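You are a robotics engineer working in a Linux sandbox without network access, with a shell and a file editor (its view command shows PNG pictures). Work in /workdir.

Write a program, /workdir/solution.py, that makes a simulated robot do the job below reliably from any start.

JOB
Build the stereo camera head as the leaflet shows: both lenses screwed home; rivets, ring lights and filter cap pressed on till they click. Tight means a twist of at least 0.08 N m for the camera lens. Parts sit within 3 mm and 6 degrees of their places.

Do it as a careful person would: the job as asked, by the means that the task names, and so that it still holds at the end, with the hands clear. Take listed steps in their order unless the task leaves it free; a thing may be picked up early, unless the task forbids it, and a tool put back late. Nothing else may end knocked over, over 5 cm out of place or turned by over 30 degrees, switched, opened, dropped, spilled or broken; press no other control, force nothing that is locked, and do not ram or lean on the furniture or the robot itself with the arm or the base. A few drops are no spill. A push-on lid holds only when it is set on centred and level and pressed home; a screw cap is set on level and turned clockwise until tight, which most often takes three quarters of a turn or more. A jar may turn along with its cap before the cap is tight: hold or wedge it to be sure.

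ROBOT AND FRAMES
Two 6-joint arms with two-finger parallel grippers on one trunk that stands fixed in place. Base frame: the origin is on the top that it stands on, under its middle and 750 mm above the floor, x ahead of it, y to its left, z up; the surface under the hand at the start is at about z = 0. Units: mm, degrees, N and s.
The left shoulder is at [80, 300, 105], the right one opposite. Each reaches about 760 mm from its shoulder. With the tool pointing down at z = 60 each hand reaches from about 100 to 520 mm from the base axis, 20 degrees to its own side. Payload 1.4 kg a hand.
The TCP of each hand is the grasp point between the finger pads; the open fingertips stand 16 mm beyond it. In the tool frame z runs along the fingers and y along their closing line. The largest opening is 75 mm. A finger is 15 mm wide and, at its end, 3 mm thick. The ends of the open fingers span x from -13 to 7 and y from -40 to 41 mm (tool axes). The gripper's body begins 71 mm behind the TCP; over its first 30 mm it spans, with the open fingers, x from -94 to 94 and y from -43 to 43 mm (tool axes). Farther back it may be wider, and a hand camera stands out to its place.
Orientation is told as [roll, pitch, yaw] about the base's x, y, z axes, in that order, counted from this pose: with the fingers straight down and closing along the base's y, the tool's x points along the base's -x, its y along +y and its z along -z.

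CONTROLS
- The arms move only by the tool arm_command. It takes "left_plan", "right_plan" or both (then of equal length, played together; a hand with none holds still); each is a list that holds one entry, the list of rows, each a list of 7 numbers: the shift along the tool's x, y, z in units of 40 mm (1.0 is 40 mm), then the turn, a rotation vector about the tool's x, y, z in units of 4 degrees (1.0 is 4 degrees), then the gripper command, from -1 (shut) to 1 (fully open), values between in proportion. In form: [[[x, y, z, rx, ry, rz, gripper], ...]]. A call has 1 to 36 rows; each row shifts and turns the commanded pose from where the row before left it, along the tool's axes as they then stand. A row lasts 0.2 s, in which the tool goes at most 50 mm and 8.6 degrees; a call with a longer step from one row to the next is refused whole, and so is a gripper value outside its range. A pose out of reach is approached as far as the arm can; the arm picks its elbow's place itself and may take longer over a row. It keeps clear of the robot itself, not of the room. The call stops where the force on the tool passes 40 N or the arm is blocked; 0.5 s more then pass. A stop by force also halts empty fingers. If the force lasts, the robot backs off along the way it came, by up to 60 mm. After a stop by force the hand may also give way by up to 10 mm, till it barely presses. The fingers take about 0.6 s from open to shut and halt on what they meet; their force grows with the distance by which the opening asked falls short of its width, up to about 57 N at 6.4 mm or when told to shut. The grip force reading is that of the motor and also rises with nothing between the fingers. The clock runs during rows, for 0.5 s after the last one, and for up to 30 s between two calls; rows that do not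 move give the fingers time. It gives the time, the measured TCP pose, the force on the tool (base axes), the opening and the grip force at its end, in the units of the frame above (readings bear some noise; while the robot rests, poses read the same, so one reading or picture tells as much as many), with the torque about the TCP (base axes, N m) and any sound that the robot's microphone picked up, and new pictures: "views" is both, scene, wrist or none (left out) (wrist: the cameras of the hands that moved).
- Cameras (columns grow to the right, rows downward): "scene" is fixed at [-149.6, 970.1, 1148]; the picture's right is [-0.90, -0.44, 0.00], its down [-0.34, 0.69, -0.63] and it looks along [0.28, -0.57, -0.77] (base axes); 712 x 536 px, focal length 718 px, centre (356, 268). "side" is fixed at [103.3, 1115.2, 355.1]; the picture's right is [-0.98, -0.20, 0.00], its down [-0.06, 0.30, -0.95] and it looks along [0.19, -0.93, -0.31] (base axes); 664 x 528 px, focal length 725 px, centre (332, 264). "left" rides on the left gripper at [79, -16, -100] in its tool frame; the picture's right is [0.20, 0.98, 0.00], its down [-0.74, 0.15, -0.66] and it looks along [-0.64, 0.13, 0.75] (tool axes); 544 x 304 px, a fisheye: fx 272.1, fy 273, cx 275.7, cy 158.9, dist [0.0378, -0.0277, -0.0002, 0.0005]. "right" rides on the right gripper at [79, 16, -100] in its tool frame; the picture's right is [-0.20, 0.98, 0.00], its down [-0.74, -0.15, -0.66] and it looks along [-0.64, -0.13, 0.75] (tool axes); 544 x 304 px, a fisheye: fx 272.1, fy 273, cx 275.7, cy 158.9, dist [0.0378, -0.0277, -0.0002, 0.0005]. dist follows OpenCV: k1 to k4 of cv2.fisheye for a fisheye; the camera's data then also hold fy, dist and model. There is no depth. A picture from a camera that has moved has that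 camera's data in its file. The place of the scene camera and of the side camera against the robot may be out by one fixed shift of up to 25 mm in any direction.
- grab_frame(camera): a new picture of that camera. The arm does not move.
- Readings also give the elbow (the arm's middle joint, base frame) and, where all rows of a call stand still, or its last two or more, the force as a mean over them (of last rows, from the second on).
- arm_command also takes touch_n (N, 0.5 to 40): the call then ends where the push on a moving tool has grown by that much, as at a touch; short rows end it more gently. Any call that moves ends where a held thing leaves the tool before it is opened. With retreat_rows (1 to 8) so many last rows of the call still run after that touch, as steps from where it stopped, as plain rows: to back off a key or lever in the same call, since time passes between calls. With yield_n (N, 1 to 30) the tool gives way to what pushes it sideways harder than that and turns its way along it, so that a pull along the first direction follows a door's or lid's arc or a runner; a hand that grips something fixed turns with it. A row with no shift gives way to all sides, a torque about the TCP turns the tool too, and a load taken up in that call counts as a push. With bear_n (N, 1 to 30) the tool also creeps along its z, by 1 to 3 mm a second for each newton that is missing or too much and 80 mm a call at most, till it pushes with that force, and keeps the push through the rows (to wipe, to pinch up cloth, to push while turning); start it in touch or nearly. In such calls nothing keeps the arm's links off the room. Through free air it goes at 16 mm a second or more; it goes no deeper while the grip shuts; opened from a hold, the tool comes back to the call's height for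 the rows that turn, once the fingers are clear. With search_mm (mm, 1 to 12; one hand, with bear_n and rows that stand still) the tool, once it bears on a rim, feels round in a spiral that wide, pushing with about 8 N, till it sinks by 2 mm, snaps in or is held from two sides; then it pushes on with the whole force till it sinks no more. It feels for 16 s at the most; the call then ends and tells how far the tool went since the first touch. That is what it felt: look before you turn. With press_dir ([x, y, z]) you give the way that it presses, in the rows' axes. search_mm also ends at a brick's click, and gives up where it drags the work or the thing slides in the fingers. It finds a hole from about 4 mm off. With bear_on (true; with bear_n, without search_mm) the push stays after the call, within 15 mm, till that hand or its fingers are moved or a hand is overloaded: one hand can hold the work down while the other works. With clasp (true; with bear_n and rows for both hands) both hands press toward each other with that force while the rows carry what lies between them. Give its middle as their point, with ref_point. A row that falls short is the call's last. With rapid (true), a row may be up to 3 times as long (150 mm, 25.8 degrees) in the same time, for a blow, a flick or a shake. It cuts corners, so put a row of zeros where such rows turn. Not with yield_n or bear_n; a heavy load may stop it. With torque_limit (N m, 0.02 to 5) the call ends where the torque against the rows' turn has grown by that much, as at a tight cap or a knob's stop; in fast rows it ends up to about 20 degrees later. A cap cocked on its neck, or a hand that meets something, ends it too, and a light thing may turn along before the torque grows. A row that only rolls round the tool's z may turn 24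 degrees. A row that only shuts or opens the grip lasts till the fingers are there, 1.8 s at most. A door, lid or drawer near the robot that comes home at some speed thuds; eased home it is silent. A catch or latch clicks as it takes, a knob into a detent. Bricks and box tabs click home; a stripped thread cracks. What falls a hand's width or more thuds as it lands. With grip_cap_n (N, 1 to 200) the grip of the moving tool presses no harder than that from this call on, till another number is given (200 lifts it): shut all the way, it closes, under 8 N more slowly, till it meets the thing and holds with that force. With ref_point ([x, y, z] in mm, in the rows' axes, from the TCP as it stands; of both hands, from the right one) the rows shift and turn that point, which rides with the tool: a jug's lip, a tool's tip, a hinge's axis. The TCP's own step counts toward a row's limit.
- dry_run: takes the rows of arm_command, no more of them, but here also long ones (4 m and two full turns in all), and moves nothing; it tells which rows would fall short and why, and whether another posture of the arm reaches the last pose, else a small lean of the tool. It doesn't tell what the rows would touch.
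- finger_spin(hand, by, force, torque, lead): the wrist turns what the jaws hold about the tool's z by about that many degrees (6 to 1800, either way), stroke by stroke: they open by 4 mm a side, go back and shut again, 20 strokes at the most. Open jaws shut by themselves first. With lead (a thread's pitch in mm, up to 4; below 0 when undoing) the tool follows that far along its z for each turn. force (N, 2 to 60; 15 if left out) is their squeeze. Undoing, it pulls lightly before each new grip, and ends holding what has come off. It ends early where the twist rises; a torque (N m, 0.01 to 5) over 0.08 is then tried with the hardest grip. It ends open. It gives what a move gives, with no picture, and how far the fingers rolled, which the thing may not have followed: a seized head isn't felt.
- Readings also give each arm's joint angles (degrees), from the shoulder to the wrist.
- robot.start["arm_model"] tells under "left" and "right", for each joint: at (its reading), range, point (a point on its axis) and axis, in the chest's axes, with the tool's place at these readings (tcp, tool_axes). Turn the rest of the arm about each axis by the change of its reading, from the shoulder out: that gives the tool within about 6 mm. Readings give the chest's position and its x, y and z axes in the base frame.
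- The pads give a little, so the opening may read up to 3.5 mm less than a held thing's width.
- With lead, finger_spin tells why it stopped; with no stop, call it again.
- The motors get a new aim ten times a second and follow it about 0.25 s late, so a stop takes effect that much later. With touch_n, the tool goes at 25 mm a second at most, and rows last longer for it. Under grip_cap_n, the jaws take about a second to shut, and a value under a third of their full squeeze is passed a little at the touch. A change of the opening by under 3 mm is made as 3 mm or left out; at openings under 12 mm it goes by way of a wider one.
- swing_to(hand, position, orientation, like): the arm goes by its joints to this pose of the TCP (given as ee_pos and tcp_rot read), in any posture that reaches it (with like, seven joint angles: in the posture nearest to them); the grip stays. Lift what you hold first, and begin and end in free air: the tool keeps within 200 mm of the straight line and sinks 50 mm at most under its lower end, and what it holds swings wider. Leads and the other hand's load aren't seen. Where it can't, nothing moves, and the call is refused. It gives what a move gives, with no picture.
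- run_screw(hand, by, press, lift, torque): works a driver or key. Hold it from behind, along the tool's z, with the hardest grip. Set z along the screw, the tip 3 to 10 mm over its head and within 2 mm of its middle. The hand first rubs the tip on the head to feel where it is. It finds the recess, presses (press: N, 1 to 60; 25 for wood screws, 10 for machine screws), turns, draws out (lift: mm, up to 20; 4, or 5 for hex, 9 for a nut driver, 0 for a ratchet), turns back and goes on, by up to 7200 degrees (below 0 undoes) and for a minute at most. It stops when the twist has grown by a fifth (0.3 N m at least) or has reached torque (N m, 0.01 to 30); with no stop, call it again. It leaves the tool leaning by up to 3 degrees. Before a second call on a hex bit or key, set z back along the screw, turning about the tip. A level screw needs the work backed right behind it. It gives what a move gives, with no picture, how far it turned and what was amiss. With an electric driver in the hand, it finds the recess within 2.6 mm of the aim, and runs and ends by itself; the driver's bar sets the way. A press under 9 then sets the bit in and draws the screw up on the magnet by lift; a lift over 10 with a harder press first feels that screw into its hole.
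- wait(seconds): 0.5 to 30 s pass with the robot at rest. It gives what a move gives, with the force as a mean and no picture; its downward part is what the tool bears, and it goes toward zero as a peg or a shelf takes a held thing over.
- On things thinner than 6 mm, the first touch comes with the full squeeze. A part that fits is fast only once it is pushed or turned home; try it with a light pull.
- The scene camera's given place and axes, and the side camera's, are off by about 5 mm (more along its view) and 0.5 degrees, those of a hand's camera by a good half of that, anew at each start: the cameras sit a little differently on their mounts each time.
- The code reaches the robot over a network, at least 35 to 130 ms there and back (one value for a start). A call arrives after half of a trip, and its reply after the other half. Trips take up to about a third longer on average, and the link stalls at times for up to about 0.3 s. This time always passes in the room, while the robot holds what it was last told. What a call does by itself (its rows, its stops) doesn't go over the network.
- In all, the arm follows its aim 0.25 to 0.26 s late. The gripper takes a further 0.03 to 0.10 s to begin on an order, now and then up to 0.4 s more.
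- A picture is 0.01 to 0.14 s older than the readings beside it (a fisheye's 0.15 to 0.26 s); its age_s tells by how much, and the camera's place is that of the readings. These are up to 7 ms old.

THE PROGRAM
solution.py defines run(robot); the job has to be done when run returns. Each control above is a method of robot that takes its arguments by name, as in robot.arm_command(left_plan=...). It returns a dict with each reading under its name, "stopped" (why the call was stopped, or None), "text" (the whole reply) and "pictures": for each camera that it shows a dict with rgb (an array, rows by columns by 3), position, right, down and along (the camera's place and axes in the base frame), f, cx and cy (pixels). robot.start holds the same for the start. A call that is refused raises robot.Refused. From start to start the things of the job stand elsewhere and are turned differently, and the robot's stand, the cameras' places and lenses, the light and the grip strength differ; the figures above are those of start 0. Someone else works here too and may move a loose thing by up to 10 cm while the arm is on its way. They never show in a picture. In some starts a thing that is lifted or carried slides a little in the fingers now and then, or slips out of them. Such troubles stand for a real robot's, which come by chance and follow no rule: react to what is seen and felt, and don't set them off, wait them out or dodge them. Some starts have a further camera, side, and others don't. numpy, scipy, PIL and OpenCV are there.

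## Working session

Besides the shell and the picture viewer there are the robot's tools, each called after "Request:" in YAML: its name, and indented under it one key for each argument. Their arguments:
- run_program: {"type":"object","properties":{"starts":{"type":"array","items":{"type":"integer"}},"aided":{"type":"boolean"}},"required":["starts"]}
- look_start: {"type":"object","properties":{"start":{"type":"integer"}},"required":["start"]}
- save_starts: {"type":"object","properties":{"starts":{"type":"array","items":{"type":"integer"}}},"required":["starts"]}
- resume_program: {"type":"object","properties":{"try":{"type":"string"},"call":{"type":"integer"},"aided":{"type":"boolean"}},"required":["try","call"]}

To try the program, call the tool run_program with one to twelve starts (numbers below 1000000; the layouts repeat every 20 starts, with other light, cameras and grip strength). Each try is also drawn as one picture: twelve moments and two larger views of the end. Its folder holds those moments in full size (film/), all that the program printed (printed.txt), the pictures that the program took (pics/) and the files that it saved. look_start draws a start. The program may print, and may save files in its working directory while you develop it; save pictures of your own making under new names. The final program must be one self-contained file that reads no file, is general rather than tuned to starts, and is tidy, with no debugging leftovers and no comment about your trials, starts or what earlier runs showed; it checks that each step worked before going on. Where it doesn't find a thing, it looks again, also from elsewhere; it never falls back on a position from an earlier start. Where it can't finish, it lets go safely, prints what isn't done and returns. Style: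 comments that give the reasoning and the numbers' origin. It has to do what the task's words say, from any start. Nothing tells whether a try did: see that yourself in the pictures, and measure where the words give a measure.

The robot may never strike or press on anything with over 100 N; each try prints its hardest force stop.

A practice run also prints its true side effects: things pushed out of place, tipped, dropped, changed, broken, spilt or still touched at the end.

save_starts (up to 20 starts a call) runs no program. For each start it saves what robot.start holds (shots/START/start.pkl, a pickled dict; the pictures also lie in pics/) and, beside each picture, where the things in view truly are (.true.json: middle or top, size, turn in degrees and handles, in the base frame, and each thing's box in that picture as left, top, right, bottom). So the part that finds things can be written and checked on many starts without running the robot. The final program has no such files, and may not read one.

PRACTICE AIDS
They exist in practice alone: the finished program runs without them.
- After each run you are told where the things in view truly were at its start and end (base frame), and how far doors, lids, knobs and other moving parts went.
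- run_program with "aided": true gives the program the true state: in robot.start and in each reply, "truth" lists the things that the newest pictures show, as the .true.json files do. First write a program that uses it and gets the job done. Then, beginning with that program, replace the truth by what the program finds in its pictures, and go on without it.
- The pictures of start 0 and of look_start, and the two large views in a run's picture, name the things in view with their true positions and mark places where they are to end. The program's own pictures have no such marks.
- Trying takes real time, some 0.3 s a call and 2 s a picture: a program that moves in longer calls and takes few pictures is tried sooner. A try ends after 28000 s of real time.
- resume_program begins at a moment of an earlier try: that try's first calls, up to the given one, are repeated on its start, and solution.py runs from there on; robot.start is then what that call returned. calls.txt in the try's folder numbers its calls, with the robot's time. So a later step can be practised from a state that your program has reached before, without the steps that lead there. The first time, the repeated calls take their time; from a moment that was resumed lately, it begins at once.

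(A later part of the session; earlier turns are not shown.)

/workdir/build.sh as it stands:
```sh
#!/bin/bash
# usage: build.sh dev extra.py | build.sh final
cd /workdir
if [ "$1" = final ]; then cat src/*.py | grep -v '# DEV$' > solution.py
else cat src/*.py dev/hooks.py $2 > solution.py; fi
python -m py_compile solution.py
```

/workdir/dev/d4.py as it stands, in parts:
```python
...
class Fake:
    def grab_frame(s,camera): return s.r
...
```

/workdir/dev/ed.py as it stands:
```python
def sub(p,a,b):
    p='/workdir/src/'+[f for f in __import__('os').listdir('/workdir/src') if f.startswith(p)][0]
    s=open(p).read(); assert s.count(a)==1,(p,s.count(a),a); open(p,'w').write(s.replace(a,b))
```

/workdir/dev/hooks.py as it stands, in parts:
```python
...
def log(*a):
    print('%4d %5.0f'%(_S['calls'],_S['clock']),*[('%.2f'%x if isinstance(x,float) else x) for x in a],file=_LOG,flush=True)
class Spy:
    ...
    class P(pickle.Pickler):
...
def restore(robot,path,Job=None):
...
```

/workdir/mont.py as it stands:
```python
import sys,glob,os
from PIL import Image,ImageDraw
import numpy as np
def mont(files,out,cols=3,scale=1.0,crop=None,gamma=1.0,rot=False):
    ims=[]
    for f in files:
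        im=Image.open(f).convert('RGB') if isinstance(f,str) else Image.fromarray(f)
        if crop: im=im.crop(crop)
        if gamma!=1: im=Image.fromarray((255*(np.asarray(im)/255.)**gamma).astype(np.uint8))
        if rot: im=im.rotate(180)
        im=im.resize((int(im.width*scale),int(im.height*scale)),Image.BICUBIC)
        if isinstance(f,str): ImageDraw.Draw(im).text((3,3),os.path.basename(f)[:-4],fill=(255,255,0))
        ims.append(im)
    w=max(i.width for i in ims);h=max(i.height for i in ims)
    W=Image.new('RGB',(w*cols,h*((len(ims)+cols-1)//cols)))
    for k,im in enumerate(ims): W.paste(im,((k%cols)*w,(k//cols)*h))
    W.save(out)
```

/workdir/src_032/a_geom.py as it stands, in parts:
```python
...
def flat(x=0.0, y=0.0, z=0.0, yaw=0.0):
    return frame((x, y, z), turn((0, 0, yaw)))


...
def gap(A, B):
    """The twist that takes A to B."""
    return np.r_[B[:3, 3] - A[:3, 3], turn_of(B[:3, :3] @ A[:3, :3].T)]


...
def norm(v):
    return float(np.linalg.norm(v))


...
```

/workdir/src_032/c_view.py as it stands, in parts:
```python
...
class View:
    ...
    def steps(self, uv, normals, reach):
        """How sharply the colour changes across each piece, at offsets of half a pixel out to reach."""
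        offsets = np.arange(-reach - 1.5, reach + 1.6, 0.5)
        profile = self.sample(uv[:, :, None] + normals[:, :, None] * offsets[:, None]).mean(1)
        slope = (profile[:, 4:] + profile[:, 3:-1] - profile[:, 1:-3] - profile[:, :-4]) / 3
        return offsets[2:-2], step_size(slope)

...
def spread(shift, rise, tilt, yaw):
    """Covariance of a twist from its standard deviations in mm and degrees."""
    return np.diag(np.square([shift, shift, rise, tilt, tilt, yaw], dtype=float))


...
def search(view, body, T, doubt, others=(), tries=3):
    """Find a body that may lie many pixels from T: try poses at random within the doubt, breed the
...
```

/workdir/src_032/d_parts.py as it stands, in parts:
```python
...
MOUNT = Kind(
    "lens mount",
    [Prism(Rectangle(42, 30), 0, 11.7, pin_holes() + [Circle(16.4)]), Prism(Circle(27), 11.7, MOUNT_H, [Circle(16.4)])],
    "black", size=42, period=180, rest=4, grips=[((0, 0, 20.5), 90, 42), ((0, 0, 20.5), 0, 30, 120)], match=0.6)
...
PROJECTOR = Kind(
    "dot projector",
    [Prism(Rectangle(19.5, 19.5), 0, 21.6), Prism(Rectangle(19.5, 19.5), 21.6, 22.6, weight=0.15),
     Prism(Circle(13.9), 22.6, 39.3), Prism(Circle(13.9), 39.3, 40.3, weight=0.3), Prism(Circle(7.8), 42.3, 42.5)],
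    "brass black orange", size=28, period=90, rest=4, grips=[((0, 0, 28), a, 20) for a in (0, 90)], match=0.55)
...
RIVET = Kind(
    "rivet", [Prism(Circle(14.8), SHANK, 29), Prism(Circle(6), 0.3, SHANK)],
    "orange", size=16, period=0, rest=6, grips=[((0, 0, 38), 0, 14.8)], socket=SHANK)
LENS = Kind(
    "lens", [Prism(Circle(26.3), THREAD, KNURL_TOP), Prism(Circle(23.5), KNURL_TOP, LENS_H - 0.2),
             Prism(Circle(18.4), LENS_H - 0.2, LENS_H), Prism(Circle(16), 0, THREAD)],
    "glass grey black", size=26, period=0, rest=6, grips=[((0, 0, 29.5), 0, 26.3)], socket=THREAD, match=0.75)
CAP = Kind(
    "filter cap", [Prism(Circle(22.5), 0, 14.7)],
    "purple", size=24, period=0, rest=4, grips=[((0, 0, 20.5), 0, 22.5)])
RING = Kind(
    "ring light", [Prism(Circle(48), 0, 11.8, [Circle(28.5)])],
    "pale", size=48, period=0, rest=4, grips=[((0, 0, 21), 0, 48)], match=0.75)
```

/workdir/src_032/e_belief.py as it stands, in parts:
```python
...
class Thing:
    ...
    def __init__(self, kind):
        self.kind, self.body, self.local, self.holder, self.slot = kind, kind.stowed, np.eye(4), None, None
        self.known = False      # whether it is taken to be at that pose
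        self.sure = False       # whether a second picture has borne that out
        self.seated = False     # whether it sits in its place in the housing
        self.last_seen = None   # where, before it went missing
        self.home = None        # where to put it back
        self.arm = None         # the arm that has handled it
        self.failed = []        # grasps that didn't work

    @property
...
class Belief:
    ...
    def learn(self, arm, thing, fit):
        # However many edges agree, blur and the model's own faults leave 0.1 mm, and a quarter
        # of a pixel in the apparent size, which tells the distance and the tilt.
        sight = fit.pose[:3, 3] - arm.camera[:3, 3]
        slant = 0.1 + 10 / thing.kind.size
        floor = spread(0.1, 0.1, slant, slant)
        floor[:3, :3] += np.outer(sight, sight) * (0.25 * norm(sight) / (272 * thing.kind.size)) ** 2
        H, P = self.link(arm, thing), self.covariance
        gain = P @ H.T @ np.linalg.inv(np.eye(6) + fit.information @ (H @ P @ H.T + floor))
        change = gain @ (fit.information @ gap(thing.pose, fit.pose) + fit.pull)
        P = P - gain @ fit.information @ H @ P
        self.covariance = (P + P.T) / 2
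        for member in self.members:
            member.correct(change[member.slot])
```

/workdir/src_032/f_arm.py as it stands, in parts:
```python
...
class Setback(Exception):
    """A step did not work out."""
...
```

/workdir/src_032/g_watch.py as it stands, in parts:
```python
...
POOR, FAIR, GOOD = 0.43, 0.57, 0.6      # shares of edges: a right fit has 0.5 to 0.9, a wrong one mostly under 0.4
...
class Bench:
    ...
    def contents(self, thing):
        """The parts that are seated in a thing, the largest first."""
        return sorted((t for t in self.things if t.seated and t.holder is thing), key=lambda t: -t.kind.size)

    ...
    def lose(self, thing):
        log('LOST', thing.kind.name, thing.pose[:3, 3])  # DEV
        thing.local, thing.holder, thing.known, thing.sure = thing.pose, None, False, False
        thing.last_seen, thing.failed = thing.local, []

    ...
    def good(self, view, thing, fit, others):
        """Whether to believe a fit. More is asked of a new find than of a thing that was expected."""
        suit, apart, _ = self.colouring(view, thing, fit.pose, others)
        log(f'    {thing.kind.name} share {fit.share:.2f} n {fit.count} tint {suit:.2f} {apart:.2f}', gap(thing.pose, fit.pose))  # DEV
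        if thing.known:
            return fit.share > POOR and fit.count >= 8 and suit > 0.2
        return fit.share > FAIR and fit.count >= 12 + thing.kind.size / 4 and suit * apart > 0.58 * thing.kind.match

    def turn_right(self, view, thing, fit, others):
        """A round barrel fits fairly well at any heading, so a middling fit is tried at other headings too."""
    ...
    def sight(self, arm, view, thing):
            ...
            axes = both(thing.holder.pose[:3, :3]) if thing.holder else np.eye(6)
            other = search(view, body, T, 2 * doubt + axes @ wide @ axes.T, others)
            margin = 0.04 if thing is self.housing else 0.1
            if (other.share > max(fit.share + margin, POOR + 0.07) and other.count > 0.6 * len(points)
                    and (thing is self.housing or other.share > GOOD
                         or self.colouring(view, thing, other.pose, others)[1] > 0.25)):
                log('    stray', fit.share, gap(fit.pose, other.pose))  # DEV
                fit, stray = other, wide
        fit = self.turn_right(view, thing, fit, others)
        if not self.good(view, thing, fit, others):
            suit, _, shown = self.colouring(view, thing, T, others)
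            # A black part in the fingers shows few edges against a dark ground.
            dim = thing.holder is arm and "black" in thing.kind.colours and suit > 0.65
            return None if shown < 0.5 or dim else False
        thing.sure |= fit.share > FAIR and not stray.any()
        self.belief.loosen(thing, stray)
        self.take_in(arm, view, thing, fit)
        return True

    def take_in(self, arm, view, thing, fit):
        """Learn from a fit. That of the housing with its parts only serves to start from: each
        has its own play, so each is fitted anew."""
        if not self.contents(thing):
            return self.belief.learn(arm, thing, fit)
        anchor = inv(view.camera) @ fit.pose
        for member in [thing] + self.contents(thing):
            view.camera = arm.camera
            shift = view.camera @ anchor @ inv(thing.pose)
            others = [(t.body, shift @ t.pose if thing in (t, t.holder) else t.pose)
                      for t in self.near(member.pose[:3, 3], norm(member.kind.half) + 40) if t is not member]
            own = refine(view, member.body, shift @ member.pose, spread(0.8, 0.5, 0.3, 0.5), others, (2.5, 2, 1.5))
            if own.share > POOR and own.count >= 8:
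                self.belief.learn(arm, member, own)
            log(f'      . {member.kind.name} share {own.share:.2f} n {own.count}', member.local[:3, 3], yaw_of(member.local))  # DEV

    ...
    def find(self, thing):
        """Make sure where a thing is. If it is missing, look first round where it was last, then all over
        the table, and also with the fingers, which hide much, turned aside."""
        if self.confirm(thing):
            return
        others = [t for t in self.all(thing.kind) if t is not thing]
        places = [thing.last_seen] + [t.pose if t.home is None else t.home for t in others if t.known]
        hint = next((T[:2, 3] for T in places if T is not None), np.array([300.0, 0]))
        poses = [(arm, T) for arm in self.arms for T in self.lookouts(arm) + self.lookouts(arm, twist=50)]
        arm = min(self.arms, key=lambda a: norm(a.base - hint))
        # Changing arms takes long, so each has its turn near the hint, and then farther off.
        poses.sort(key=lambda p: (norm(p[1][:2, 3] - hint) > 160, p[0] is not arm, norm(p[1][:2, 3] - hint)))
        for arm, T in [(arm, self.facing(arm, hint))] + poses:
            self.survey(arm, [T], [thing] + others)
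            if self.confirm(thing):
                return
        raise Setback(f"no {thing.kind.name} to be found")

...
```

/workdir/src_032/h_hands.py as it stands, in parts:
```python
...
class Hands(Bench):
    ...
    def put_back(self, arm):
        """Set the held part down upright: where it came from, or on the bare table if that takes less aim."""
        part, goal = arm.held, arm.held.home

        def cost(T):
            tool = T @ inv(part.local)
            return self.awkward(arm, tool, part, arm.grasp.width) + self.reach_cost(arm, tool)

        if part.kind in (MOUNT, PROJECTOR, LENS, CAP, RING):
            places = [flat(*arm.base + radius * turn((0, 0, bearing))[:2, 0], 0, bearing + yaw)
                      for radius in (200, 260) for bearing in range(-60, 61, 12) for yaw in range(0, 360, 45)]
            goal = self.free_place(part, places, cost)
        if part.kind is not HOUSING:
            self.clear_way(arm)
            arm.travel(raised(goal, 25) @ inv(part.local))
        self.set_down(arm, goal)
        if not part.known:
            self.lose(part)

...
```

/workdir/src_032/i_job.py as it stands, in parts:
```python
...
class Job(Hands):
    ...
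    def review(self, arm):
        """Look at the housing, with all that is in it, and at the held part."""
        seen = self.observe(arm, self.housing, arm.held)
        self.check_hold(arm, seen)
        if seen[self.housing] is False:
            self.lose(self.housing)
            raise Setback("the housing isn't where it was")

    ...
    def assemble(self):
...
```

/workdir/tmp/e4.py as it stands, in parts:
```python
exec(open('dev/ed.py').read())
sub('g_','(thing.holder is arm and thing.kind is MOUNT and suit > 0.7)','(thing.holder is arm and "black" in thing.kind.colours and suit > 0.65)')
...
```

```bash
cd /workdir && python - <<'E'
import glob,re,collections
tot=0
for f in sorted(glob.glob('runs/0[23][0-9]_start*/log.txt')):
    if f[5:8] not in ('027','028','029','031','033'): continue
    L=open(f).read().split('\n'); st=''
    for i,l in enumerate(L):
        if 'STATE' in l: st=' '.join(l.split()[3:5])
        m=re.match(r'\s*(\d+)\s+\d+ {5}housing share (\S+) n (\d+) tint (\S+) (\S+) \[(.*)\]',l)
        if m and st:
            tot+=1
            s,n,t=float(m[2]),int(m[3]),float(m[4]); g=[float(x) for x in m[6].split()]
            if s<=0.43 or t<=0.2 or (g[0]**2+g[1]**2)**.5>14: print(f[5:-8],m[1],st,'|',s,n,t,g[:3],g[5])
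print(tot)
E
grep -n "^def search" -A62 src/c_view.py
```

```text
028_start45 408 over 4 | 0.16 525 0.8 [-0.54, 0.23, -0.3] 0.25
028_start45 411 over 4 | 0.17 630 0.76 [-1.89, 0.46, -0.92] -0.17
028_start45 414 over 4 | 0.22 388 0.77 [-3.21, 2.15, 6.1] 0.19
028_start45 417 over 4 | 0.25 649 0.79 [-0.12, 0.1, -0.23] 0.95
028_start45 420 over 4 | 0.16 921 0.78 [0.71, -0.56, 0.34] 0.03
028_start45 423 over 4 | 0.22 749 0.83 [-2.37, -0.31, -0.7] 0.97
028_start45 426 over 4 | 0.23 713 0.81 [-5.63, 1.37, 4.3] -0.45
028_start45 429 over 4 | 0.25 716 0.83 [-7.83, 0.82, 2.7] 0.46
028_start45 432 over 4 | 0.2 902 0.76 [1.01, 0.65, 2.38] 0.15
028_start45 435 over 4 | 0.27 451 0.84 [-6.79, 4.68, 3.45] -0.18
028_start45 441 over 4 | 0.7 619 0.82 [-11.45, 21.63, 2.52] 10.42
028_start45 558 over 4 | 0.66 87 0.72 [9.92, -20.78, 4.31] -9.4
028_start45 644 over 4 | 0.15 488 0.81 [-2.19, 0.58, -0.5] -0.14
028_start45 647 over 4 | 0.21 651 0.76 [-4.94, 0.5, 1.93] 0.32
028_start45 650 over 4 | 0.26 337 0.72 [-6.41, -3.39, 2.42] 1.03
028_start45 653 over 4 | 0.22 629 0.78 [-0.01, 0.32, -0.49] 0.26
028_start45 656 over 4 | 0.18 923 0.78 [1.06, 3.31, 3.01] 0.49
028_start45 659 over 4 | 0.2 745 0.8 [-2.7, 0.55, 1.12] 0.65
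028_start45 662 over 4 | 0.21 714 0.85 [-0.98, 2.11, 0.58] -0.22
028_start45 665 over 4 | 0.21 757 0.83 [2.49, 0.62, -1.65] 0.08
028_start45 668 over 4 | 0.67 886 0.91 [-15.23, 28.18, -1.03] 10.57
028_start45 794 over 4 | 0.23 70 0.72 [7.07, -4.2, 6.71] 0.58
028_start45 812 over 4 | 0.3 54 0.44 [-0.25, 0.38, -0.12] -0.24
028_start45 824 over 4 | 0.28 860 0.8 [1.96, -5.18, 7.1] 0.19
028_start45 827 over 4 | 0.25 44 0.64 [0.98, 0.58, -0.4] 0.07
028_start45 842 over 4 | 0.24 892 0.77 [4.16, -1.32, 1.72] 0.23
028_start45 845 over 4 | 0.14 67 0.63 [2.97, -5.05, 1.83] 0.11
028_start45 848 over 4 | 0.28 767 0.78 [0.96, -0.25, 0.96] -0.03
028_start45 851 over 4 | 0.26 739 0.81 [0.65, -2.66, 2.95] -0.29
028_start45 854 over 4 | 0.24 315 0.73 [-0.53, -1.21, 1.63] -0.24
028_start45 860 over 4 | 0.22 812 0.8 [0.2, -3.64, 2.25] -0.07
028_start45 863 over 4 | 0.22 891 0.8 [-0.5, -3.45, -0.83] -0.37
028_start45 866 over 4 | 0.2 565 0.7 [3.55, -2.75, 0.82] -0.07
028_start45 869 over 4 | 0.19 690 0.73 [0.64, 1.37, -1.47] 0.18
028_start45 1024 over 4 | 0.65 74 0.72 [11.17, -21.76, 5.1] -10.97
028_start45 1098 over 4 | 0.13 476 0.78 [-3.63, 1.34, 0.5] -0.19
028_start45 1101 over 4 | 0.16 614 0.81 [1.68, -1.48, -0.94] 0.4
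028_start45 1104 over 4 | 0.22 356 0.7 [1.82, -0.04, -1.97] -0.35
028_start45 1107 over 4 | 0.21 624 0.78 [-0.45, 0.81, -0.88] 0.63
028_start45 1110 over 4 | 0.17 933 0.78 [1.64, 0.67, -0.16] 0.31
028_start45 1113 over 4 | 0.2 700 0.8 [-0.78, 2.09, -0.26] -0.13
028_start45 1116 over 4 | 0.23 687 0.86 [-3.68, -1.1, -1.1] 0.33
028_start45 1119 over 4 | 0.23 734 0.81 [1.7, 1.86, -1.56] 0.27
028_start45 1122 over 4 | 0.18 863 0.77 [-1.62, 2.4, 1.88] 0.44
028_start45 1125 over 4 | 0.25 456 0.85 [-5.06, 6.8, 2.19] 0.56
028_start45 1131 over 4 | 0.61 564 0.82 [-14.09, 22.44, 4.28] 10.7
029_start64 304 before 6 | 0.69 486 0.96 [-38.88, 10.24, 0.89] 2.02
029_start65 301 before 6 | 0.76 165 0.95 [17.88, 12.17, 2.86] 0.75
031_start85 346 before 6 | 0.67 459 0.92 [18.64, 11.77, 1.52] 0.96
031_start94 335 before 6 | 0.69 438 0.94 [-28.63, 4.24, 2.31] -0.07
033_start84 309 before 6 | 0.36 475 0.93 [1.22, 4.18, -2.47] -0.68
033_start84 311 before 6 | 0.34 402 0.89 [0.68, -2.25, 1.84] 0.03
033_start84 313 before 6 | 0.4 335 0.92 [1.5, -1.34, -0.63] -0.94
033_start84 319 before 6 | 0.19 270 0.7 [19.47, -8.7, -0.38] -2.32
033_start84 323 over 6 | 0.18 249 0.72 [17.01, -4.89, 1.4] -2.6
033_start84 327 over 6 | 0.21 248 0.72 [17.38, -4.45, 3.2] -2.58
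033_start84 331 over 6 | 0.21 221 0.72 [11.67, -0.93, 1.42] -0.78
033_start84 341 over 6 | 0.21 190 0.69 [-4.8, 0.7, 1.62] -0.65
033_start84 391 before 7 | 0.32 505 0.68 [-14.4, -1.74, 1.41] 0.4
033_start84 393 before 7 | 0.68 370 0.82 [-43.52, 4.99, -0.27] 0.2
2485
199:def search(view, body, T, doubt, others=(), tries=3):
200-    """Find a body that may lie many pixels from T: try poses at random within the doubt, breed the
201-    best against ever sharper edge maps, and refine the few that differ."""
202-    points, tangents, weights = view.outline(body, T, others)
203-    if len(points) < 8:
204-        return Fit(T)
205-    random = np.random.default_rng(0)
206-    some = random.permutation(np.flatnonzero(weights >= 0.5 * weights.max()))[:160]
207-    uv, normals = (a[:, 1] for a in view.traces(T, points[some], tangents[some]))
208-    shifts = pixel_slopes(view, T, points[some, 1])
209-    slopes = np.einsum("nk,nkj->nj", normals, shifts)
210-    metric, stiffness = slopes.T @ slopes / len(some), np.linalg.inv(doubt)
211-    way = np.round(np.arctan2(normals[:, 1], normals[:, 0]) * WAYS / np.pi).astype(int) % WAYS
212-    twists = random.multivariate_normal(np.zeros(6), 1.3 * doubt, 3000)
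213-    for level, (blur, keep) in enumerate(zip(BLURS, (40, 24, 24))):
214-        rows, columns = view.at(uv + np.tensordot(twists, shifts, (1, 2)))
215-        merit = view.edge_maps()[level][way, rows, columns]
216-        merit = merit.mean(1) - 0.002 * ((twists @ stiffness) * twists).sum(1)
217-        best = []
218-        for twist in twists[np.argsort(-merit)[:600]]:
219-            # Near copies of a better pose would crowd out the other candidates.
220-            if len(best) < keep and all((twist - b) @ metric @ (twist - b) > (0.7 * blur) ** 2 for b in best):
221-                best.append(twist)
222-        step = np.linalg.inv(stiffness + metric / (0.45 * blur) ** 2)
223-        twists = (np.array(best)[:, None] + random.multivariate_normal(np.zeros(6), step, 60)).reshape(-1, 6)
224-    fits = [refine(view, body, moved(T, twist), doubt, others, prior=T) for twist in best[:tries]]
225-    return max(fits, key=lambda f: f.share * min(1, f.count / (0.6 * len(points)))
226-               - 0.002 * gap(T, f.pose) @ stiffness @ gap(T, f.pose))
227-
228-
229-def tint(view, kind, poses, others=(), gloss=()):
230-    """Three measures, 0 to 1, for a thing at each pose: how well the colours on it suit, how well
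231-    its own colour sets it off from the ground, and the share of its top that the picture shows."""
232-    def colours(points, names):
233-        at = np.einsum("pij,nj->pni", poses[:, :3, :3], points) + poses[:, None, :3, 3]
234-        shown = view.shows(at.reshape(-1, 3), others).reshape(at.shape[:2])
235-        return view.colour(names)[view.at(view.project(at))], shown
236-
237-    def mean(values, shown, guess):
238-        return ((values * shown).sum(1) + guess) / (shown.sum(1) + 1)
239-
240-    on, shown = colours(kind.spots, [*kind.colours, *gloss])
241-    # Its side hides the ground on one side of it or the air beside its top on the other.
242-    low, low_shown = colours(np.c_[kind.margin, np.zeros(len(kind.margin))], kind.colours[:1])
243-    high, high_shown = colours(np.c_[kind.margin, np.full(len(kind.margin), kind.height)], kind.colours[:1])
244-    key = np.minimum(mean(*colours(kind.spots, kind.colours[:1]), 0) / 0.3, 1)
245-    return mean(on, shown, 0.3), key * (1 - mean(np.minimum(low, high), low_shown & high_shown, 0.5)), shown.mean(1)
246-
247-
248-def scan(view, kind, centre, radius, z):
249-    """Poses of an upright thing at this height within radius of the centre whose colours suit, best first."""
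250-    steps = np.arange(-radius, radius + 1, kind.size / 8)
251-    places = np.array([(centre[0] + x, centre[1] + y, z) for x in steps for y in steps if math.hypot(x, y) <= radius])
252-    # Only places that are near enough to be made out, and have the thing's colour nearby, are tried.
253-    near = cv2.dilate(view.colour(kind.colours[:1]) * ~view.blind, np.ones((kind.size // 2 + 1,) * 2, np.uint8))
254-    tops = places + kind.spots[:, 2].mean() * UP
255-    uv = view.project(tops)
256-    likely = (near[view.at(uv)] > 0.5) & (np.abs(uv - view.c) < view.c + kind.size / 4).all(1)
257-    places = places[likely & (np.linalg.norm(tops - view.camera[:3, 3], axis=1) < 260 + 1.5 * kind.size)]
258-    if not len(places):
259-        return []
260-    merits, poses = [], []
261-    for yaw in range(0, kind.period or 1, 15):
```

```bash
cd /workdir && python - <<'E'
import glob,re,collections
tot=0; ns=collections.defaultdict(list)
for f in sorted(glob.glob('runs/0[23][0-9]_start*/log.txt')):
    if f[5:8] not in ('026','027','028','029','031','033'): continue
    L=open(f).read().split('\n'); st=''; H={}
    for i,l in enumerate(L):
        m=re.match(r'\s*(\d+)\s+\d+ {5}housing share (\S+) n (\d+) tint (\S+)',l)
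        if m: H[m[1]]=(float(m[2]),int(m[3]),float(m[4]))
        w=l.split()
        if 'STATE' in l: st=w[4]
        if len(w)>3 and (w[2] in('hover','seen') or w[2:4]==['STATE','over']):
            tot+=1
            if w[0] not in H: print(f[5:-8],l[:60],st)
            else: ns[int(st)].append(H[w[0]])
print(tot)
import numpy as np
for k in sorted(ns): a=np.array(ns[k]); print(k,len(a),a.min(0),np.percentile(a,3,axis=0))
E
ls runs/033_start84/o | grep -n "state\|03[01]" | head -40 | tr '\n' ' '; cat dev/x8.py | head -30; sed -n 1,40p dev/t11.py
```

```text
179:0300.jpg 180:0300.pkl 181:0304.jpg 182:0304.pkl 183:0309.jpg 184:0309.pkl 185:0311.jpg 186:0311.pkl 187:0313.jpg 188:0313.pkl 189:0316.jpg 190:0316.pkl 191:0319.jpg 192:0319.pkl 387:state_107.pkl 388:state_123.pkl 389:state_134.pkl 390:state_166.pkl 391:state_180.pkl 392:state_194.pkl 393:state_211.pkl 394:state_224.pkl 395:state_234.pkl 396:state_249.pkl 397:state_258.pkl 398:state_275.pkl 399:state_304.pkl 400:state_319.pkl 401:state_363.pkl 402:state_386.pkl 403:state_404.pkl 404:state_421.pkl 405:state_435.pkl 406:state_466.pkl 407:state_479.pkl 408:state_497.pkl 409:state_510.pkl 410:state_579.pkl 411:state_593.pkl 412:state_654.pkl class X(Job):
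    def inspect(s,arm,step):
        try: Job.inspect(s,arm,step)
        finally: truth_log(arm.robot,s,arm.side)
def run(robot):
    robot=Spy(robot); s=restore(robot,'/workdir/runs/017_start1/o/state_513.pkl',X)
    try:
        # the rivets of that try are loose: leave them out of the picture
        for st in s.steps:
            if st.kind is RIVET: st.part.known=False; st.part.seated=False; st.part.holder=None
            elif st.done:
                seat=st.seat()@st.turned; m=gap(seat,st.part.local); log(st.name,m)
                s.hand_over(st.part,s.housing,spread(0.6,0.1,0.1,0.4),s.housing.pose@moved(seat,m.clip(-1,1)*[1,1,0,0,0,1]))
        step=next(x for x in s.steps if not x.done); step.entered=True
        s.assemble()
    except Exception: log(traceback.format_exc())
exec(open('/workdir/dev/common.py').read())
class U(pickle.Unpickler):
    def persistent_load(s,k): return None if k=='robot' else eval(k)
    def find_class(s,m,n):
        return globals()[n] if n in globals() and not m.startswith('numpy') else super().find_class(m,n)
A=[]
for run in sys.argv[1:]:
  for r in sorted(glob.glob(f'runs/{run}')):
    for f in sorted(glob.glob(r+'/o/state_*.pkl'),key=lambda f:int(f.split('_')[-1][:-4])):
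        d,steps,S=U(open(f,'rb')).load()
        for a in d['arms']:
            if not a.parked:
                A.append(np.r_[a.sag,a.stick])
                if np.abs(a.sag).max()>0.6: print(f,a.side,a.sag,a.stick)
A=np.array(A); print(np.percentile(A,[2,16,50,84,98],axis=0))Traceback (most recent call last):
  File "<stdin>", line 14, in <module>
ValueError: invalid literal for int() with base 10: ''
```

```bash
cd /workdir && python - <<'E'
import glob,re,collections
tot=0; ns=collections.defaultdict(list)
for f in sorted(glob.glob('runs/0[23][0-9]_start*/log.txt')):
    if f[5:8] not in ('026','027','028','029','031','033'): continue
    L=open(f).read().split('\n'); st='-1'; H={}
    for i,l in enumerate(L):
        m=re.match(r'\s*(\d+)\s+\d+ {5}housing share (\S+) n (\d+) tint (\S+)',l)
        if m: H[m[1]]=(float(m[2]),int(m[3]),float(m[4]))
        w=l.split()
        if 'STATE' in l: st=w[4]
        if len(w)>3 and (w[2] in('hover','seen') or w[2:4]==['STATE','over']):
            tot+=1
            if w[0] not in H: print(f[5:-8],l[:60],st)
            else: ns[int(st)].append(H[w[0]])
print(tot)
import numpy as np
for k in sorted(ns): a=np.array(ns[k]); print(k,len(a),a.min(0),np.percentile(a,3,axis=0))
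E
cat dev/common.py; sed -n 1,30p dev/x7.py
```

```text
1779
-1 34 [  0.71 474.     0.95] [  0.7496 475.98     0.95  ]
0 108 [  0.58 554.     0.84] [  0.5921 555.       0.8621]
1 103 [  0.58 234.     0.73] [5.8000e-01 5.8636e+02 7.6060e-01]
2 116 [5.80e-01 6.02e+02 7.50e-01] [6.000e-01 6.109e+02 7.700e-01]
3 105 [  0.58 249.     0.77] [  0.6  283.6    0.79]
4 154 [  0.58 309.     0.74] [  0.6  315.59   0.76]
5 113 [ 0.48 60.    0.57] [ 0.51 72.    0.6 ]
6 127 [  0.18 131.     0.7 ] [  0.5142 136.       0.7902]
7 106 [  0.56 121.     0.82] [  0.64  136.1     0.863]
8 139 [  0.63 145.     0.79] [  0.7    148.14     0.8514]
9 110 [  0.63 154.     0.76] [  0.6627 159.       0.7927]
10 116 [  0.58 182.     0.81] [  0.67   184.9      0.8245]
11 105 [  0.63 199.     0.77] [  0.6612 223.48     0.7812]
12 115 [  0.62 272.     0.79] [  0.66 284.1    0.8 ]
13 111 [  0.59 147.     0.69] [  0.62 166.3    0.71]
14 117 [  0.61 196.     0.61] [  0.6396 209.92     0.61  ]
import glob,json,os,pickle,sys,time
import numpy as np
from PIL import Image
np.set_printoptions(precision=2,suppress=True,linewidth=220)
sys.path.insert(0,'/workdir')
from mont import mont
for _f in sorted(glob.glob('/workdir/src/*.py')): exec(compile(open(_f).read(),_f,'exec'))
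def loadpic(png):
    p=json.load(open(png[:-4]+'.json')); p['rgb']=np.asarray(Image.open(png).convert('RGB')); return p
def overlay(view,items,s=3,crop=None,gamma=0.65,pad=25):
    im=(255*(view.rgb/255)**gamma).astype(np.uint8)
    im=cv2.resize(im,None,fx=s,fy=s,interpolation=cv2.INTER_CUBIC); allu=[]
    for it in items:
        body,T=it[:2]; col=it[2] if len(it)>2 else (255,0,0)
        p,t,w=view.outline(body,T,[i[:2] for i in items if i[0] is not body or i[1] is not T])
        if not len(p): continue
        uv,n=view.traces(T,p,t); allu.append(uv.reshape(-1,2))
        for u in uv[:,1::2].reshape(-1,2):
            x,y=((u+0.5)*s-0.5).round().astype(int); im[y,x]=col
            if s>=3: im[y,min(x+1,im.shape[1]-1)]=col; im[min(y+1,im.shape[0]-1),x]=col
    if crop=='auto' and allu:
        u=np.concatenate(allu); crop=(*np.maximum(u.min(0)-pad,0),*(u.max(0)+pad))
    if crop is not None and crop!='auto':
        c=[int(v*s) for v in crop]; im=im[c[1]:c[3],c[0]:c[2]]
    return np.ascontiguousarray(im)
def mount0(h):
    s=1 if h=='left' else -1
    R=np.c_[[0.203*s,0.979,0],[-0.739,0.153*s,-0.657],[-0.643,0.133*s,0.754]]
    return frame([78.7,-16.2*s,-100],Rotation.from_matrix(R).as_matrix())
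def rpose(r,h):
    return frame(r[h+'_ee_pos'],Rotation.from_euler('xyz',r[h+'_tcp_rot'],degrees=True).as_matrix()@FINGERS_DOWN)
def logviews(run,h):
    log=pickle.load(open(f'/workdir/runs/{run}/log.pkl','rb')); E=[e['r'] for e in log if h in e['r'].get('pictures',{})]
    r=[r for r in E if r[h+'_grip_width']>70]
    Ms=[]
    for x in r[:5]:
        v=View(x['pictures'][h],mount0(h)); f=search(v,Fingers(x[h+'_grip_width']),np.eye(4),np.diag(np.square([2.5,2.5,2.5,.3,.3,.3]))); Ms.append((f.share,f.pose))
    M=inv(max(Ms,key=lambda a:a[0])[1])@mount0(h)
    out=[]
    for x in E:
        v=View(x['pictures'][h],rpose(x,h)@M); v.mask(Fingers(x[h+"_grip_width"],0.8).hulls,inv(M)); v.blind[256:]=True; v.r=x; v.M=M; out.append(v)
    return out,[(round(a,2),gap(np.eye(4),b)) for a,b in Ms]
def camdoubt(view,T,mm=5,deg=2.5):
    # object twist caused by tool error about the TCP
    tcp=(view.camera@inv(view.M))[:3,3]; d=T[:3,3]-tcp
    A=np.eye(6); A[:3,3:]=-np.array([[0,-d[2],d[1]],[d[2],0,-d[0]],[-d[1],d[0],0]])*np.pi/180
    return A@spread(mm,mm,deg,deg)@A.T
def truth(run,name):
    s=int(run.split('start')[1])%20; T={}
    for f in glob.glob(f'/workdir/shots/{s}/pics/*.true.json'):
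        for t in json.load(open(f))['things']:
            if t['name']==name: T[tuple(t['centre'])]=flat(*t['centre'][:2],t['foot_top_z'][0],t['yaw'])
    return list(T.values())
def bundle(make,D,free,items,rounds=(3,2,2,1.5),sig=3.0):
    """items: [view,T,doubt,prior,others]"""
    D=dict(D); D0=dict(D)
    for reach in rounds:
        B=make(D); Bp=[make({**D,k:D[k]+1e-3}) for k in free]
        H=np.eye(len(free))/sig**2; g=np.array([D0[k]-D[k] for k in free])/sig**2; shares=[]
        for it in items:
            v,T,doubt,prior,others=it
            f=refine(v,B,T,doubt,others,prior=prior,reaches=(reach,reach)); it[1]=T=f.pose; shares.append(f.share)
            p,t,w=v.outline(B,T,others)
            if len(p)<8: continue
            uv,n=v.traces(T,p,t); o,s=nearest_steps(v,uv,n,reach)
            Jp=np.einsum('nk,nkj->nj',n.mean(1),pixel_slopes(v,T,p.mean(1))); Jd=[]
            eye=(inv(T)@v.camera)[:3,3]
            for b in Bp:
                p2=b.seen_from(eye)[0]; d=np.linalg.norm(p[:,None,1]-p2[None,:,1],axis=-1); k=d.argmin(1)
                Jd.append(np.where(d.min(1)<0.01,((v.project(apply(T,p2[k]))-uv)*n).sum(-1).mean(1)/1e-3,0))
            Jd=np.array(Jd).T; W=w*s**2/(s**2+16)/0.25/(1+(o/(0.7*reach))**2)**2
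            S=np.linalg.inv(doubt); Hpp=Jp.T@(Jp*W[:,None])+S; Hdp=Jd.T@(Jp*W[:,None]); gp=Jp.T@(W*o)+S@gap(T,prior)
            H+=Jd.T@(Jd*W[:,None])-Hdp@np.linalg.solve(Hpp,Hdp.T); g+=Jd.T@(W*o)-Hdp@np.linalg.solve(Hpp,gp)
        d=np.linalg.solve(H,g); sd=np.sqrt(np.diag(np.linalg.inv(H)))
        for k,x in zip(free,d): D[k]+=x
    print(' '.join(f'{k}={D[k]:.2f}({s:.2f})' for k,s in zip(free,sd)),'share %.2f'%np.mean(shares))
    return D
def plots(panels,cols,out='/workdir/tmp/a.png',w=260,h=200):
    """panels: list of (title,[(x,y,colour)])"""
    ims=[]
    for title,sets in panels:
        im=np.full((h,w,3),255,np.uint8); X=np.concatenate([np.ravel(s[0]) for s in sets]); Y=np.concatenate([np.ravel(s[1]) for s in sets])
        for x,y,c in sets:
            for a,b in zip(np.ravel(x),np.ravel(y)): cv2.circle(im,(int(8+(a-X.min())/(np.ptp(X)+1e-9)*(w-16)),int(h-8-(b-Y.min())/(np.ptp(Y)+1e-9)*(h-30))),2,c,-1)
        cv2.putText(im,'%s x%.1f..%.1f y%.2f..%.2f'%(title,X.min(),X.max(),Y.min(),Y.max()),(3,12),0,0.36,(0,0,0)); im[-1]=im[:,-1]=0; ims.append(im)
    mont(ims,out,cols)
def tq(arm): return np.array(arm.reply[arm.side+'_ft_torque']), np.array(arm.reply.get(arm.side+'_mean force',arm.reply[arm.side+'_contact_force']))
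def tru(robot,side,at,names=('camera lens','lens mount','camera housing')):
    r=robot.grab_frame(camera='scene'); L=list(r.get('truth') or [])
    r=robot.grab_frame(camera=side); L+=list(r.get('truth') or []); out=[]
    for n in names:
        c=[t for t in L if t['name']==n]
        if c:
            t=min(c,key=lambda t:norm(np.array(t['centre'][:2])-at[:2])); out.append((n[-5:],t['centre'],t['yaw'],t['tilt'],t['foot_top_z']))
    return out
def run(robot):
    robot=Spy(robot); s=restore(robot,'/workdir/runs/017_start1/o/state_513.pkl')
    try:
        step=next(x for x in s.steps if not x.done); part=step.part; arm=part.arm
        local=part.local.copy(); c=part.pose[:3,3].copy(); T0=arm.pose.copy(); t0=arm.twist(T0)
        def at(twist): return frame(c,turn((0,0,twist-t0)))@frame(-c)@T0
        def yaw(): 
            x=tru(robot,arm.side,c); log('TRUTH',x); return x[0][2]
        def go(a,b,n,force):
            path=[]; q=arm.q
            for x in np.linspace(a,b,n+1)[1:]: q=arm.joints(at(x),q); path.append(q)
            arm.play(path,free=False,force=force); log('turn',b,'lag',path[-1]-arm.q,'dz',arm.pose[2,3]-T0[2,3],*tq(arm))
        last=yaw(); now=t0; cap=14; stuck=0
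        for k in range(16):
            arm.held=part; arm.grip(0,grip_cap_n=cap); log('grip',cap,arm.width,arm.reply[arm.side+'_gripper_force'])
            end=-60 if not stuck else now-30
            for b in ([0,end] if now>20 and not stuck else [end]):
                go(now,b,max(int(abs(now-b)/6),2),-4*UP); now=b
            y=yaw(); log('STROKE',k,'lens turned',wrap(y-last))
            if abs(wrap(y-last))<8:
                stuck+=1; cap={1:14,2:8,3:22,4:30,5:40}.get(stuck)
```

```bash
cd /workdir && python - <<'E'
exec(open('dev/ed.py').read())
sub('e_','''        self.arm = None         # the arm that has handled it
''','''        self.arm = None         # the arm that has handled it
        self.seen_by = None     # the arm whose camera showed it last
''')
sub('e_','''        self.covariance = (P + P.T) / 2
''','''        self.covariance, thing.seen_by = (P + P.T) / 2, arm
''')
sub('g_','''        fit = self.turn_right(view, thing, fit, others)
        if not self.good(view, thing, fit, others):
            suit''','''        # The two arms' readings disagree by up to 45 mm, so one may see the housing that far from where the other did.
        if fit.share < GOOD and thing is self.housing and thing.seen_by is not arm:
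            other = max((search(view, body, flat(x, y) @ T, doubt + spread(10, 0.1, 0.1, 3), others, 2)
                         for x in (-35, 0, 35) for y in (-35, 0, 35)), key=lambda f: f.share * (f.count > 100))
            log('    afar', fit.share, other.share, other.count, gap(T, other.pose))  # DEV
            if other.share > max(fit.share + 0.05, FAIR) and other.count > 100:
                fit, stray = other, spread(35, 0.1, 0.1, 3)
        fit = self.turn_right(view, thing, fit, others)
        if not self.good(view, thing, fit, others):
            suit''')
sub('g_','''        arm = min(self.arms, key=lambda a: norm(a.base - hint))
''','''        arm = min(self.arms, key=lambda a: (not a.held, norm(a.base - hint)))   # one that brings a part looks itself
''')
sub('i_','''        if seen[self.housing] is False:
            self.lose''','''        # Only the face plate is large enough to hide it; no other part goes in unless the housing is seen.
        if seen[self.housing] is False or not (seen[self.housing] or arm.held is self.plate):
            self.lose''')
sub('g_','''        if not self.contents(thing):
            return self.belief.learn(arm, thing, fit)
''','''        if not self.contents(thing):
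            return self.belief.learn(arm, thing, fit)
''')
E
cat > dev/x12.py <<'E'
class X(Job):
    def press(s,arm,step):
        r=Job.press(s,arm,step); return r
    def inspect(s,arm,step):
        Job.inspect(s,arm,step)
        if step is s.steps[7]: raise KeyboardInterrupt
def run(robot):
    robot=Spy(robot); s=restore(robot,'/workdir/runs/033_start84/o/state_304.pkl',X)
    for t in s.things: t.seen_by=s.arms[0]
    try: s.assemble()
    except KeyboardInterrupt: print('two rivets done')
    except Exception: log(traceback.format_exc())
E
./build.sh dev dev/x12.py; sed -n 300,308p runs/033_start84/calls.txt; awk 'length>120 && !/DEV/' src/*.py
```

```text
300 467.1 s grab_frame
301 469.0 s arm_command
302 470.3 s arm_command
303 471.9 s arm_command
304 471.9 s grab_frame
305 476.8 s arm_command
306 477.5 s swing_to
307 481.9 s arm_command
308 482.7 s swing_to
```

Request:
resume_program:
  try: "033_start84"
  call: 304

```text
start 84: the program ran to its end; ended at 592 s after 74 calls; force stops 0; side effects: none; picture: runs/034_start84/film.png
truly, at the start (base frame, mm): camera housing middle [261.0, 246.0, 21.0], turned 173.0 degrees; dot projector middle [235.0, 589.0, 25.0], turned -87.0 degrees; face plate middle [390.0, 528.0, 28.0], turned -87.0 degrees; sensor board middle [298.0, 569.0, 18.0], turned -87.0 degrees; lens mount middle [238.0, 525.0, 17.0], turned -87.0 degrees; sensor board middle [302.0, 479.0, 18.0], turned -87.0 degrees; lens mount middle [241.0, 460.0, 17.0], turned -87.0 degrees; push rivet middle [261.0, -116.0, 21.0], turned -90.0 degrees; push rivet middle [261.0, -166.0, 21.0], turned -90.0 degrees; push rivet middle [262.0, -216.0, 21.0], turned -90.0 degrees; push rivet middle [262.0, -266.0,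 21.0], turned -90.0 degrees; camera lens middle [343.0, -131.0, 22.0], turned -90.0 degrees; camera lens middle [343.0, -197.0, 22.0], turned -90.0 degrees; ring light middle [409.0, -142.0, 10.0], turned -90.0 degrees; ring light middle [410.0, -238.0, 10.0], turned -90.0 degrees; filter cap middle [344.0, -259.0, 12.0], turned -90.0 degrees
truly, at the end (base frame, mm): camera housing middle [184.0, 12.0, 21.0], turned 172.0 degrees; dot projector middle [185.0, 12.0, 39.0], turned 82.0 degrees; face plate middle [185.0, 12.0, 52.0], turned 172.0 degrees; sensor board middle [234.0, 6.0, 28.0], turned 172.0 degrees; lens mount middle [234.0, 5.0, 42.0], turned 171.0 degrees; sensor board middle [134.0, 18.0, 28.0], turned 172.0 degrees; lens mount middle [135.0, 18.0, 42.0], turned 172.0 degrees; push rivet middle [278.0, 32.0, 44.0], turned -80.0 degrees; push rivet middle [90.0, -9.0, 44.0], turned -34.0 degrees; push rivet middle [262.0, -216.0, 21.0], turned -90.0 degrees; push rivet middle [262.0, -266.0, 21.0], turned -90.0 degrees; camera lens middle [343.0, -131.0, 22.0], turned -90.0 degrees; camera lens middle [343.0, -197.0, 22.0], turned -90.0 degrees; ring light middle [409.0, -143.0, 10.0], turned -90.0 degrees; ring light middle [410.0, -239.0, 10.0], turned -90.0 degrees; filter cap middle [344.0, -259.0, 12.0], turned -90.0 degrees
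two rivets done
```

```bash
cd /workdir && grep -v "      \. " runs/034_start84/log.txt | cut -c1-150 | grep -v "rivet share" | head -50
```

```text
 304   472 STATE before 6 wall 763.06 cpu 0.73
 304   472 grasp rivet 2.42 0 40.00 0.04 [0]
 309   482     afar 0.36 0.73 478 [-42.65   5.83   0.75   0.83   0.35  -0.05]
 309   482     housing share 0.73 n 478 tint 0.96 0.94 [-42.65   5.83   0.75   0.83   0.35  -0.05]
 309   482     lens share 0.80 n 45 tint 0.82 0.93 [-0.09  0.4   0.49 -0.23  0.01  0.05]
 311   486     housing share 0.76 n 403 tint 0.91 0.92 [-0.63  0.1   0.22  0.13  0.22  0.22]
 311   486     lens share 0.74 n 34 tint 0.78 0.56 [-0.25 -0.08  0.46 -0.16 -0.   -0.02]
 314   491     housing share 0.73 n 302 tint 0.86 0.92 [ 0.66  0.29  0.45  0.14  0.3  -0.2 ]
 314   491     lens share 0.61 n 20 tint 0.81 0.02 [-0.15 -0.24  0.04  0.03  0.04 -0.05]
 314   491 at grasp [-0.74  1.45 -0.31 -0.23 -0.13 -0.81]
 317   497     housing share 0.78 n 281 tint 0.86 0.92 [-0.29  0.16 -0.02  0.1   0.06  0.14]
 317   497     lens share 0.75 n 8 tint 0.30 0.00 [-0.02 -0.02 -0.05  0.03  0.01 -0.01]
 317   497 at grasp [ 0.62  0.08  1.67  0.    0.36 -0.35]
 320   502     housing share 0.80 n 288 tint 0.87 0.92 [ 0.07  0.27  0.34  0.18  0.08 -0.01]
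 320   502     lens share 0.70 n 11 tint 0.30 0.00 [-0.06 -0.05 -0.02  0.04  0.02 -0.01]
 320   502 at grasp [-0.24 -0.05 -0.01 -0.01 -0.   -0.24]
 321   504 gripped 13.40 50.40
 323   506 in hand [ 0.01 -0.18 36.86] 1.72
 323   506 seat cost 12.73 48.51
 326   510     housing share 0.69 n 156 tint 0.94 0.91 [-3.64  0.74  2.85  0.71  0.3   0.26]
 326   510 STATE over 6 wall 832.26 cpu 5.07
 330   518     housing share 0.69 n 139 tint 0.95 0.91 [ 0.96 -0.79  0.99  0.4   0.23 -0.07]
 330   518 hover 1.24 [-1.09  0.43  1.47  0.   -0.24  0.09]
 333   524     housing share 0.72 n 139 tint 0.94 0.91 [-0.23  0.3   0.66  0.33  0.15 -0.04]
 333   524 hover 0.35 [ 0.41  0.03  2.42 -0.3   0.2  -0.13]
 334   526 dipped [ 0.03 -0.72 -3.02 -1.07  0.68 -0.13] [-0.98, -1.29, -0.37]
 335   528 sunk 36.50 [ 0.48 -0.18  5.93 -0.32  0.34 -0.23] level 35.74 [0.95, 1.77, 0.51]
 336   529 sunk 30.30 [-0.42 -0.34  2.32 -0.24  0.28 -0.13] level 32.12 [1.19, 1.77, 0.79]
 337   529     housing share 0.63 n 149 tint 0.95 0.93 [-0.    0.64  0.86 -0.19  0.1   0.03]
 337   529 seen [-0.42 -1.06  1.72 -0.06  0.33 -0.22]
 338   531 bear 8 [-1.02 -0.89  0.03 -0.2   0.31 -0.12] [-1.19, -1.64, 3.69]
 339   533 bear 12 [-1.14 -0.43 -1.34 -0.42  0.35 -0.12] [0.58, 0.25, 9.79]
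 340   535   !! arm_command  heard: snap
 340   535 bear 16 [-1.42 -0.43 -2.66 -0.34  0.29 -0.02] [-0.71, 0.11, 14.88]
 344   540     housing share 0.76 n 128 tint 0.85 0.92 [-1.35 -0.74 -0.03 -0.11  0.07 -0.03]
 344   540 PLACED rivet True [-0.49 -0.69 -0.21  0.19 -0.23  0.  ] 29.59
 344   540 STATE before 7 wall 906.15 cpu 6.53
 344   540 grasp rivet 1.84 0 40.00 0.37 [0]
 347   544     housing share 0.77 n 405 tint 0.87 0.93 [ 0.19 -0.33 -0.58  0.16  0.42 -0.12]
 347   544     lens share 0.77 n 105 tint 0.75 0.95 [ 0.27  0.18 -0.12 -0.05  0.09 -0.01]
 347   544     lens share 0.70 n 73 tint 0.76 0.94 [ 0.24 -0.04 -0.3  -0.05  0.06 -0.01]
 349   546     housing share 0.75 n 332 tint 0.80 0.94 [-0.19  0.    0.22  0.17  0.19 -0.11]
 349   546     lens share 0.72 n 76 tint 0.77 0.94 [-0.01  0.05  0.06 -0.12  0.07 -0.  ]
 349   546     lens share 0.66 n 62 tint 0.62 0.39 [-0.08 -0.11  0.06  0.02 -0.03 -0.02]
 351   549     housing share 0.74 n 242 tint 0.82 0.89 [-0.11  0.25  0.18  0.26  0.21 -0.05]
 351   549     lens share 0.66 n 56 tint 0.74 0.93 [-0.14  0.08 -0.13 -0.15  0.05  0.01]
 351   549     lens share 0.64 n 54 tint 0.86 0.04 [-0.11 -0.01 -0.09  0.04  0.01  0.  ]
 351   549 at grasp [-0.18 -0.51  0.54  0.33  0.1  -0.07]
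 352   550 gripped 13.40 49.80
 354   552 in hand [ 0.46  0.27 36.55] 1.38
```

```bash
cd /workdir && python - <<'E'
exec(open('dev/ed.py').read())
sub('h_','if part.kind in (MOUNT, PROJECTOR, LENS, CAP, RING):','if part.kind in (MOUNT, PROJECTOR, RIVET, LENS, CAP, RING):')
E
cat > dev/x12.py <<'E'
def riv(robot,side):
    L=list(robot.grab_frame(camera='scene').get('truth') or [])+list(robot.grab_frame(camera=side).get('truth') or [])
    log('TRUTH',sorted({(tuple(t['centre']),t['tilt']) for t in L if t['name']=='push rivet'}))
class X(Job):
    n=0
    def bring(s,arm,step):
        Job.bring(s,arm,step)
        if s.n<4:
            s.n+=1; s.put_back(arm); riv(arm.robot,arm.side); s.lose(step.part); raise Setback('test')
    def inspect(s,arm,step):
        Job.inspect(s,arm,step)
        raise KeyboardInterrupt
def run(robot):
    global TRIES
    TRIES=9
    robot=Spy(robot); s=restore(robot,'/workdir/runs/033_start84/o/state_319.pkl',X)
    for t in s.things: t.seen_by=s.arms[1]
    try: s.assemble()
    except KeyboardInterrupt: print('done')
    except Exception: log(traceback.format_exc())
E
./build.sh dev dev/x12.py
```

```text
(no output)
```

Request:
resume_program:
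  try: "033_start84"
  call: 319
  aided: true

```text
start 84: the program ran to its end; ended at 708 s after 144 calls; force stops 0; side effects: none; picture: runs/035_start84/film.png
truly, at the start (base frame, mm): camera housing middle [261.0, 246.0, 21.0], turned 173.0 degrees; dot projector middle [235.0, 589.0, 25.0], turned -87.0 degrees; face plate middle [390.0, 528.0, 28.0], turned -87.0 degrees; sensor board middle [298.0, 569.0, 18.0], turned -87.0 degrees; lens mount middle [238.0, 525.0, 17.0], turned -87.0 degrees; sensor board middle [302.0, 479.0, 18.0], turned -87.0 degrees; lens mount middle [241.0, 460.0, 17.0], turned -87.0 degrees; push rivet middle [261.0, -116.0, 21.0], turned -90.0 degrees; push rivet middle [261.0, -166.0, 21.0], turned -90.0 degrees; push rivet middle [262.0, -216.0, 21.0], turned -90.0 degrees; push rivet middle [262.0, -266.0, 21.0], turned -90.0 degrees; camera lens middle [343.0, -131.0, 22.0], turned -90.0 degrees; camera lens middle [343.0, -197.0, 22.0], turned -90.0 degrees; ring light middle [409.0, -142.0, 10.0], turned -90.0 degrees; ring light middle [410.0, -238.0, 10.0], turned -90.0 degrees; filter cap middle [344.0, -259.0, 12.0], turned -90.0 degrees
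truly, at the end (base frame, mm): camera housing middle [184.0, 11.0, 21.0], turned 172.0 degrees; dot projector middle [185.0, 12.0, 39.0], turned 82.0 degrees; face plate middle [185.0, 12.0, 52.0], turned 172.0 degrees; sensor board middle [234.0, 6.0, 28.0], turned 172.0 degrees; lens mount middle [234.0, 5.0, 42.0], turned 171.0 degrees; sensor board middle [134.0, 18.0, 28.0], turned 172.0 degrees; lens mount middle [135.0, 18.0, 42.0], turned 172.0 degrees; push rivet middle [278.0, 32.0, 44.0], turned -142.0 degrees; push rivet middle [261.0, -166.0, 21.0], turned -90.0 degrees; push rivet middle [262.0, -216.0, 21.0], turned -90.0 degrees; push rivet middle [262.0, -266.0, 21.0], turned -90.0 degrees; camera lens middle [343.0, -131.0, 22.0], turned -90.0 degrees; camera lens middle [343.0, -197.0, 22.0], turned -90.0 degrees; ring light middle [409.0, -142.0, 10.0], turned -90.0 degrees; ring light middle [410.0, -238.0, 10.0], turned -90.0 degrees; filter cap middle [344.0, -259.0, 12.0], turned -90.0 degrees
truly, parts that move: test lamp switch turns from -7 (shut) to 7 (open) degrees: 7 at the start, 7 to 7 on the way, 7 at the end
done
```

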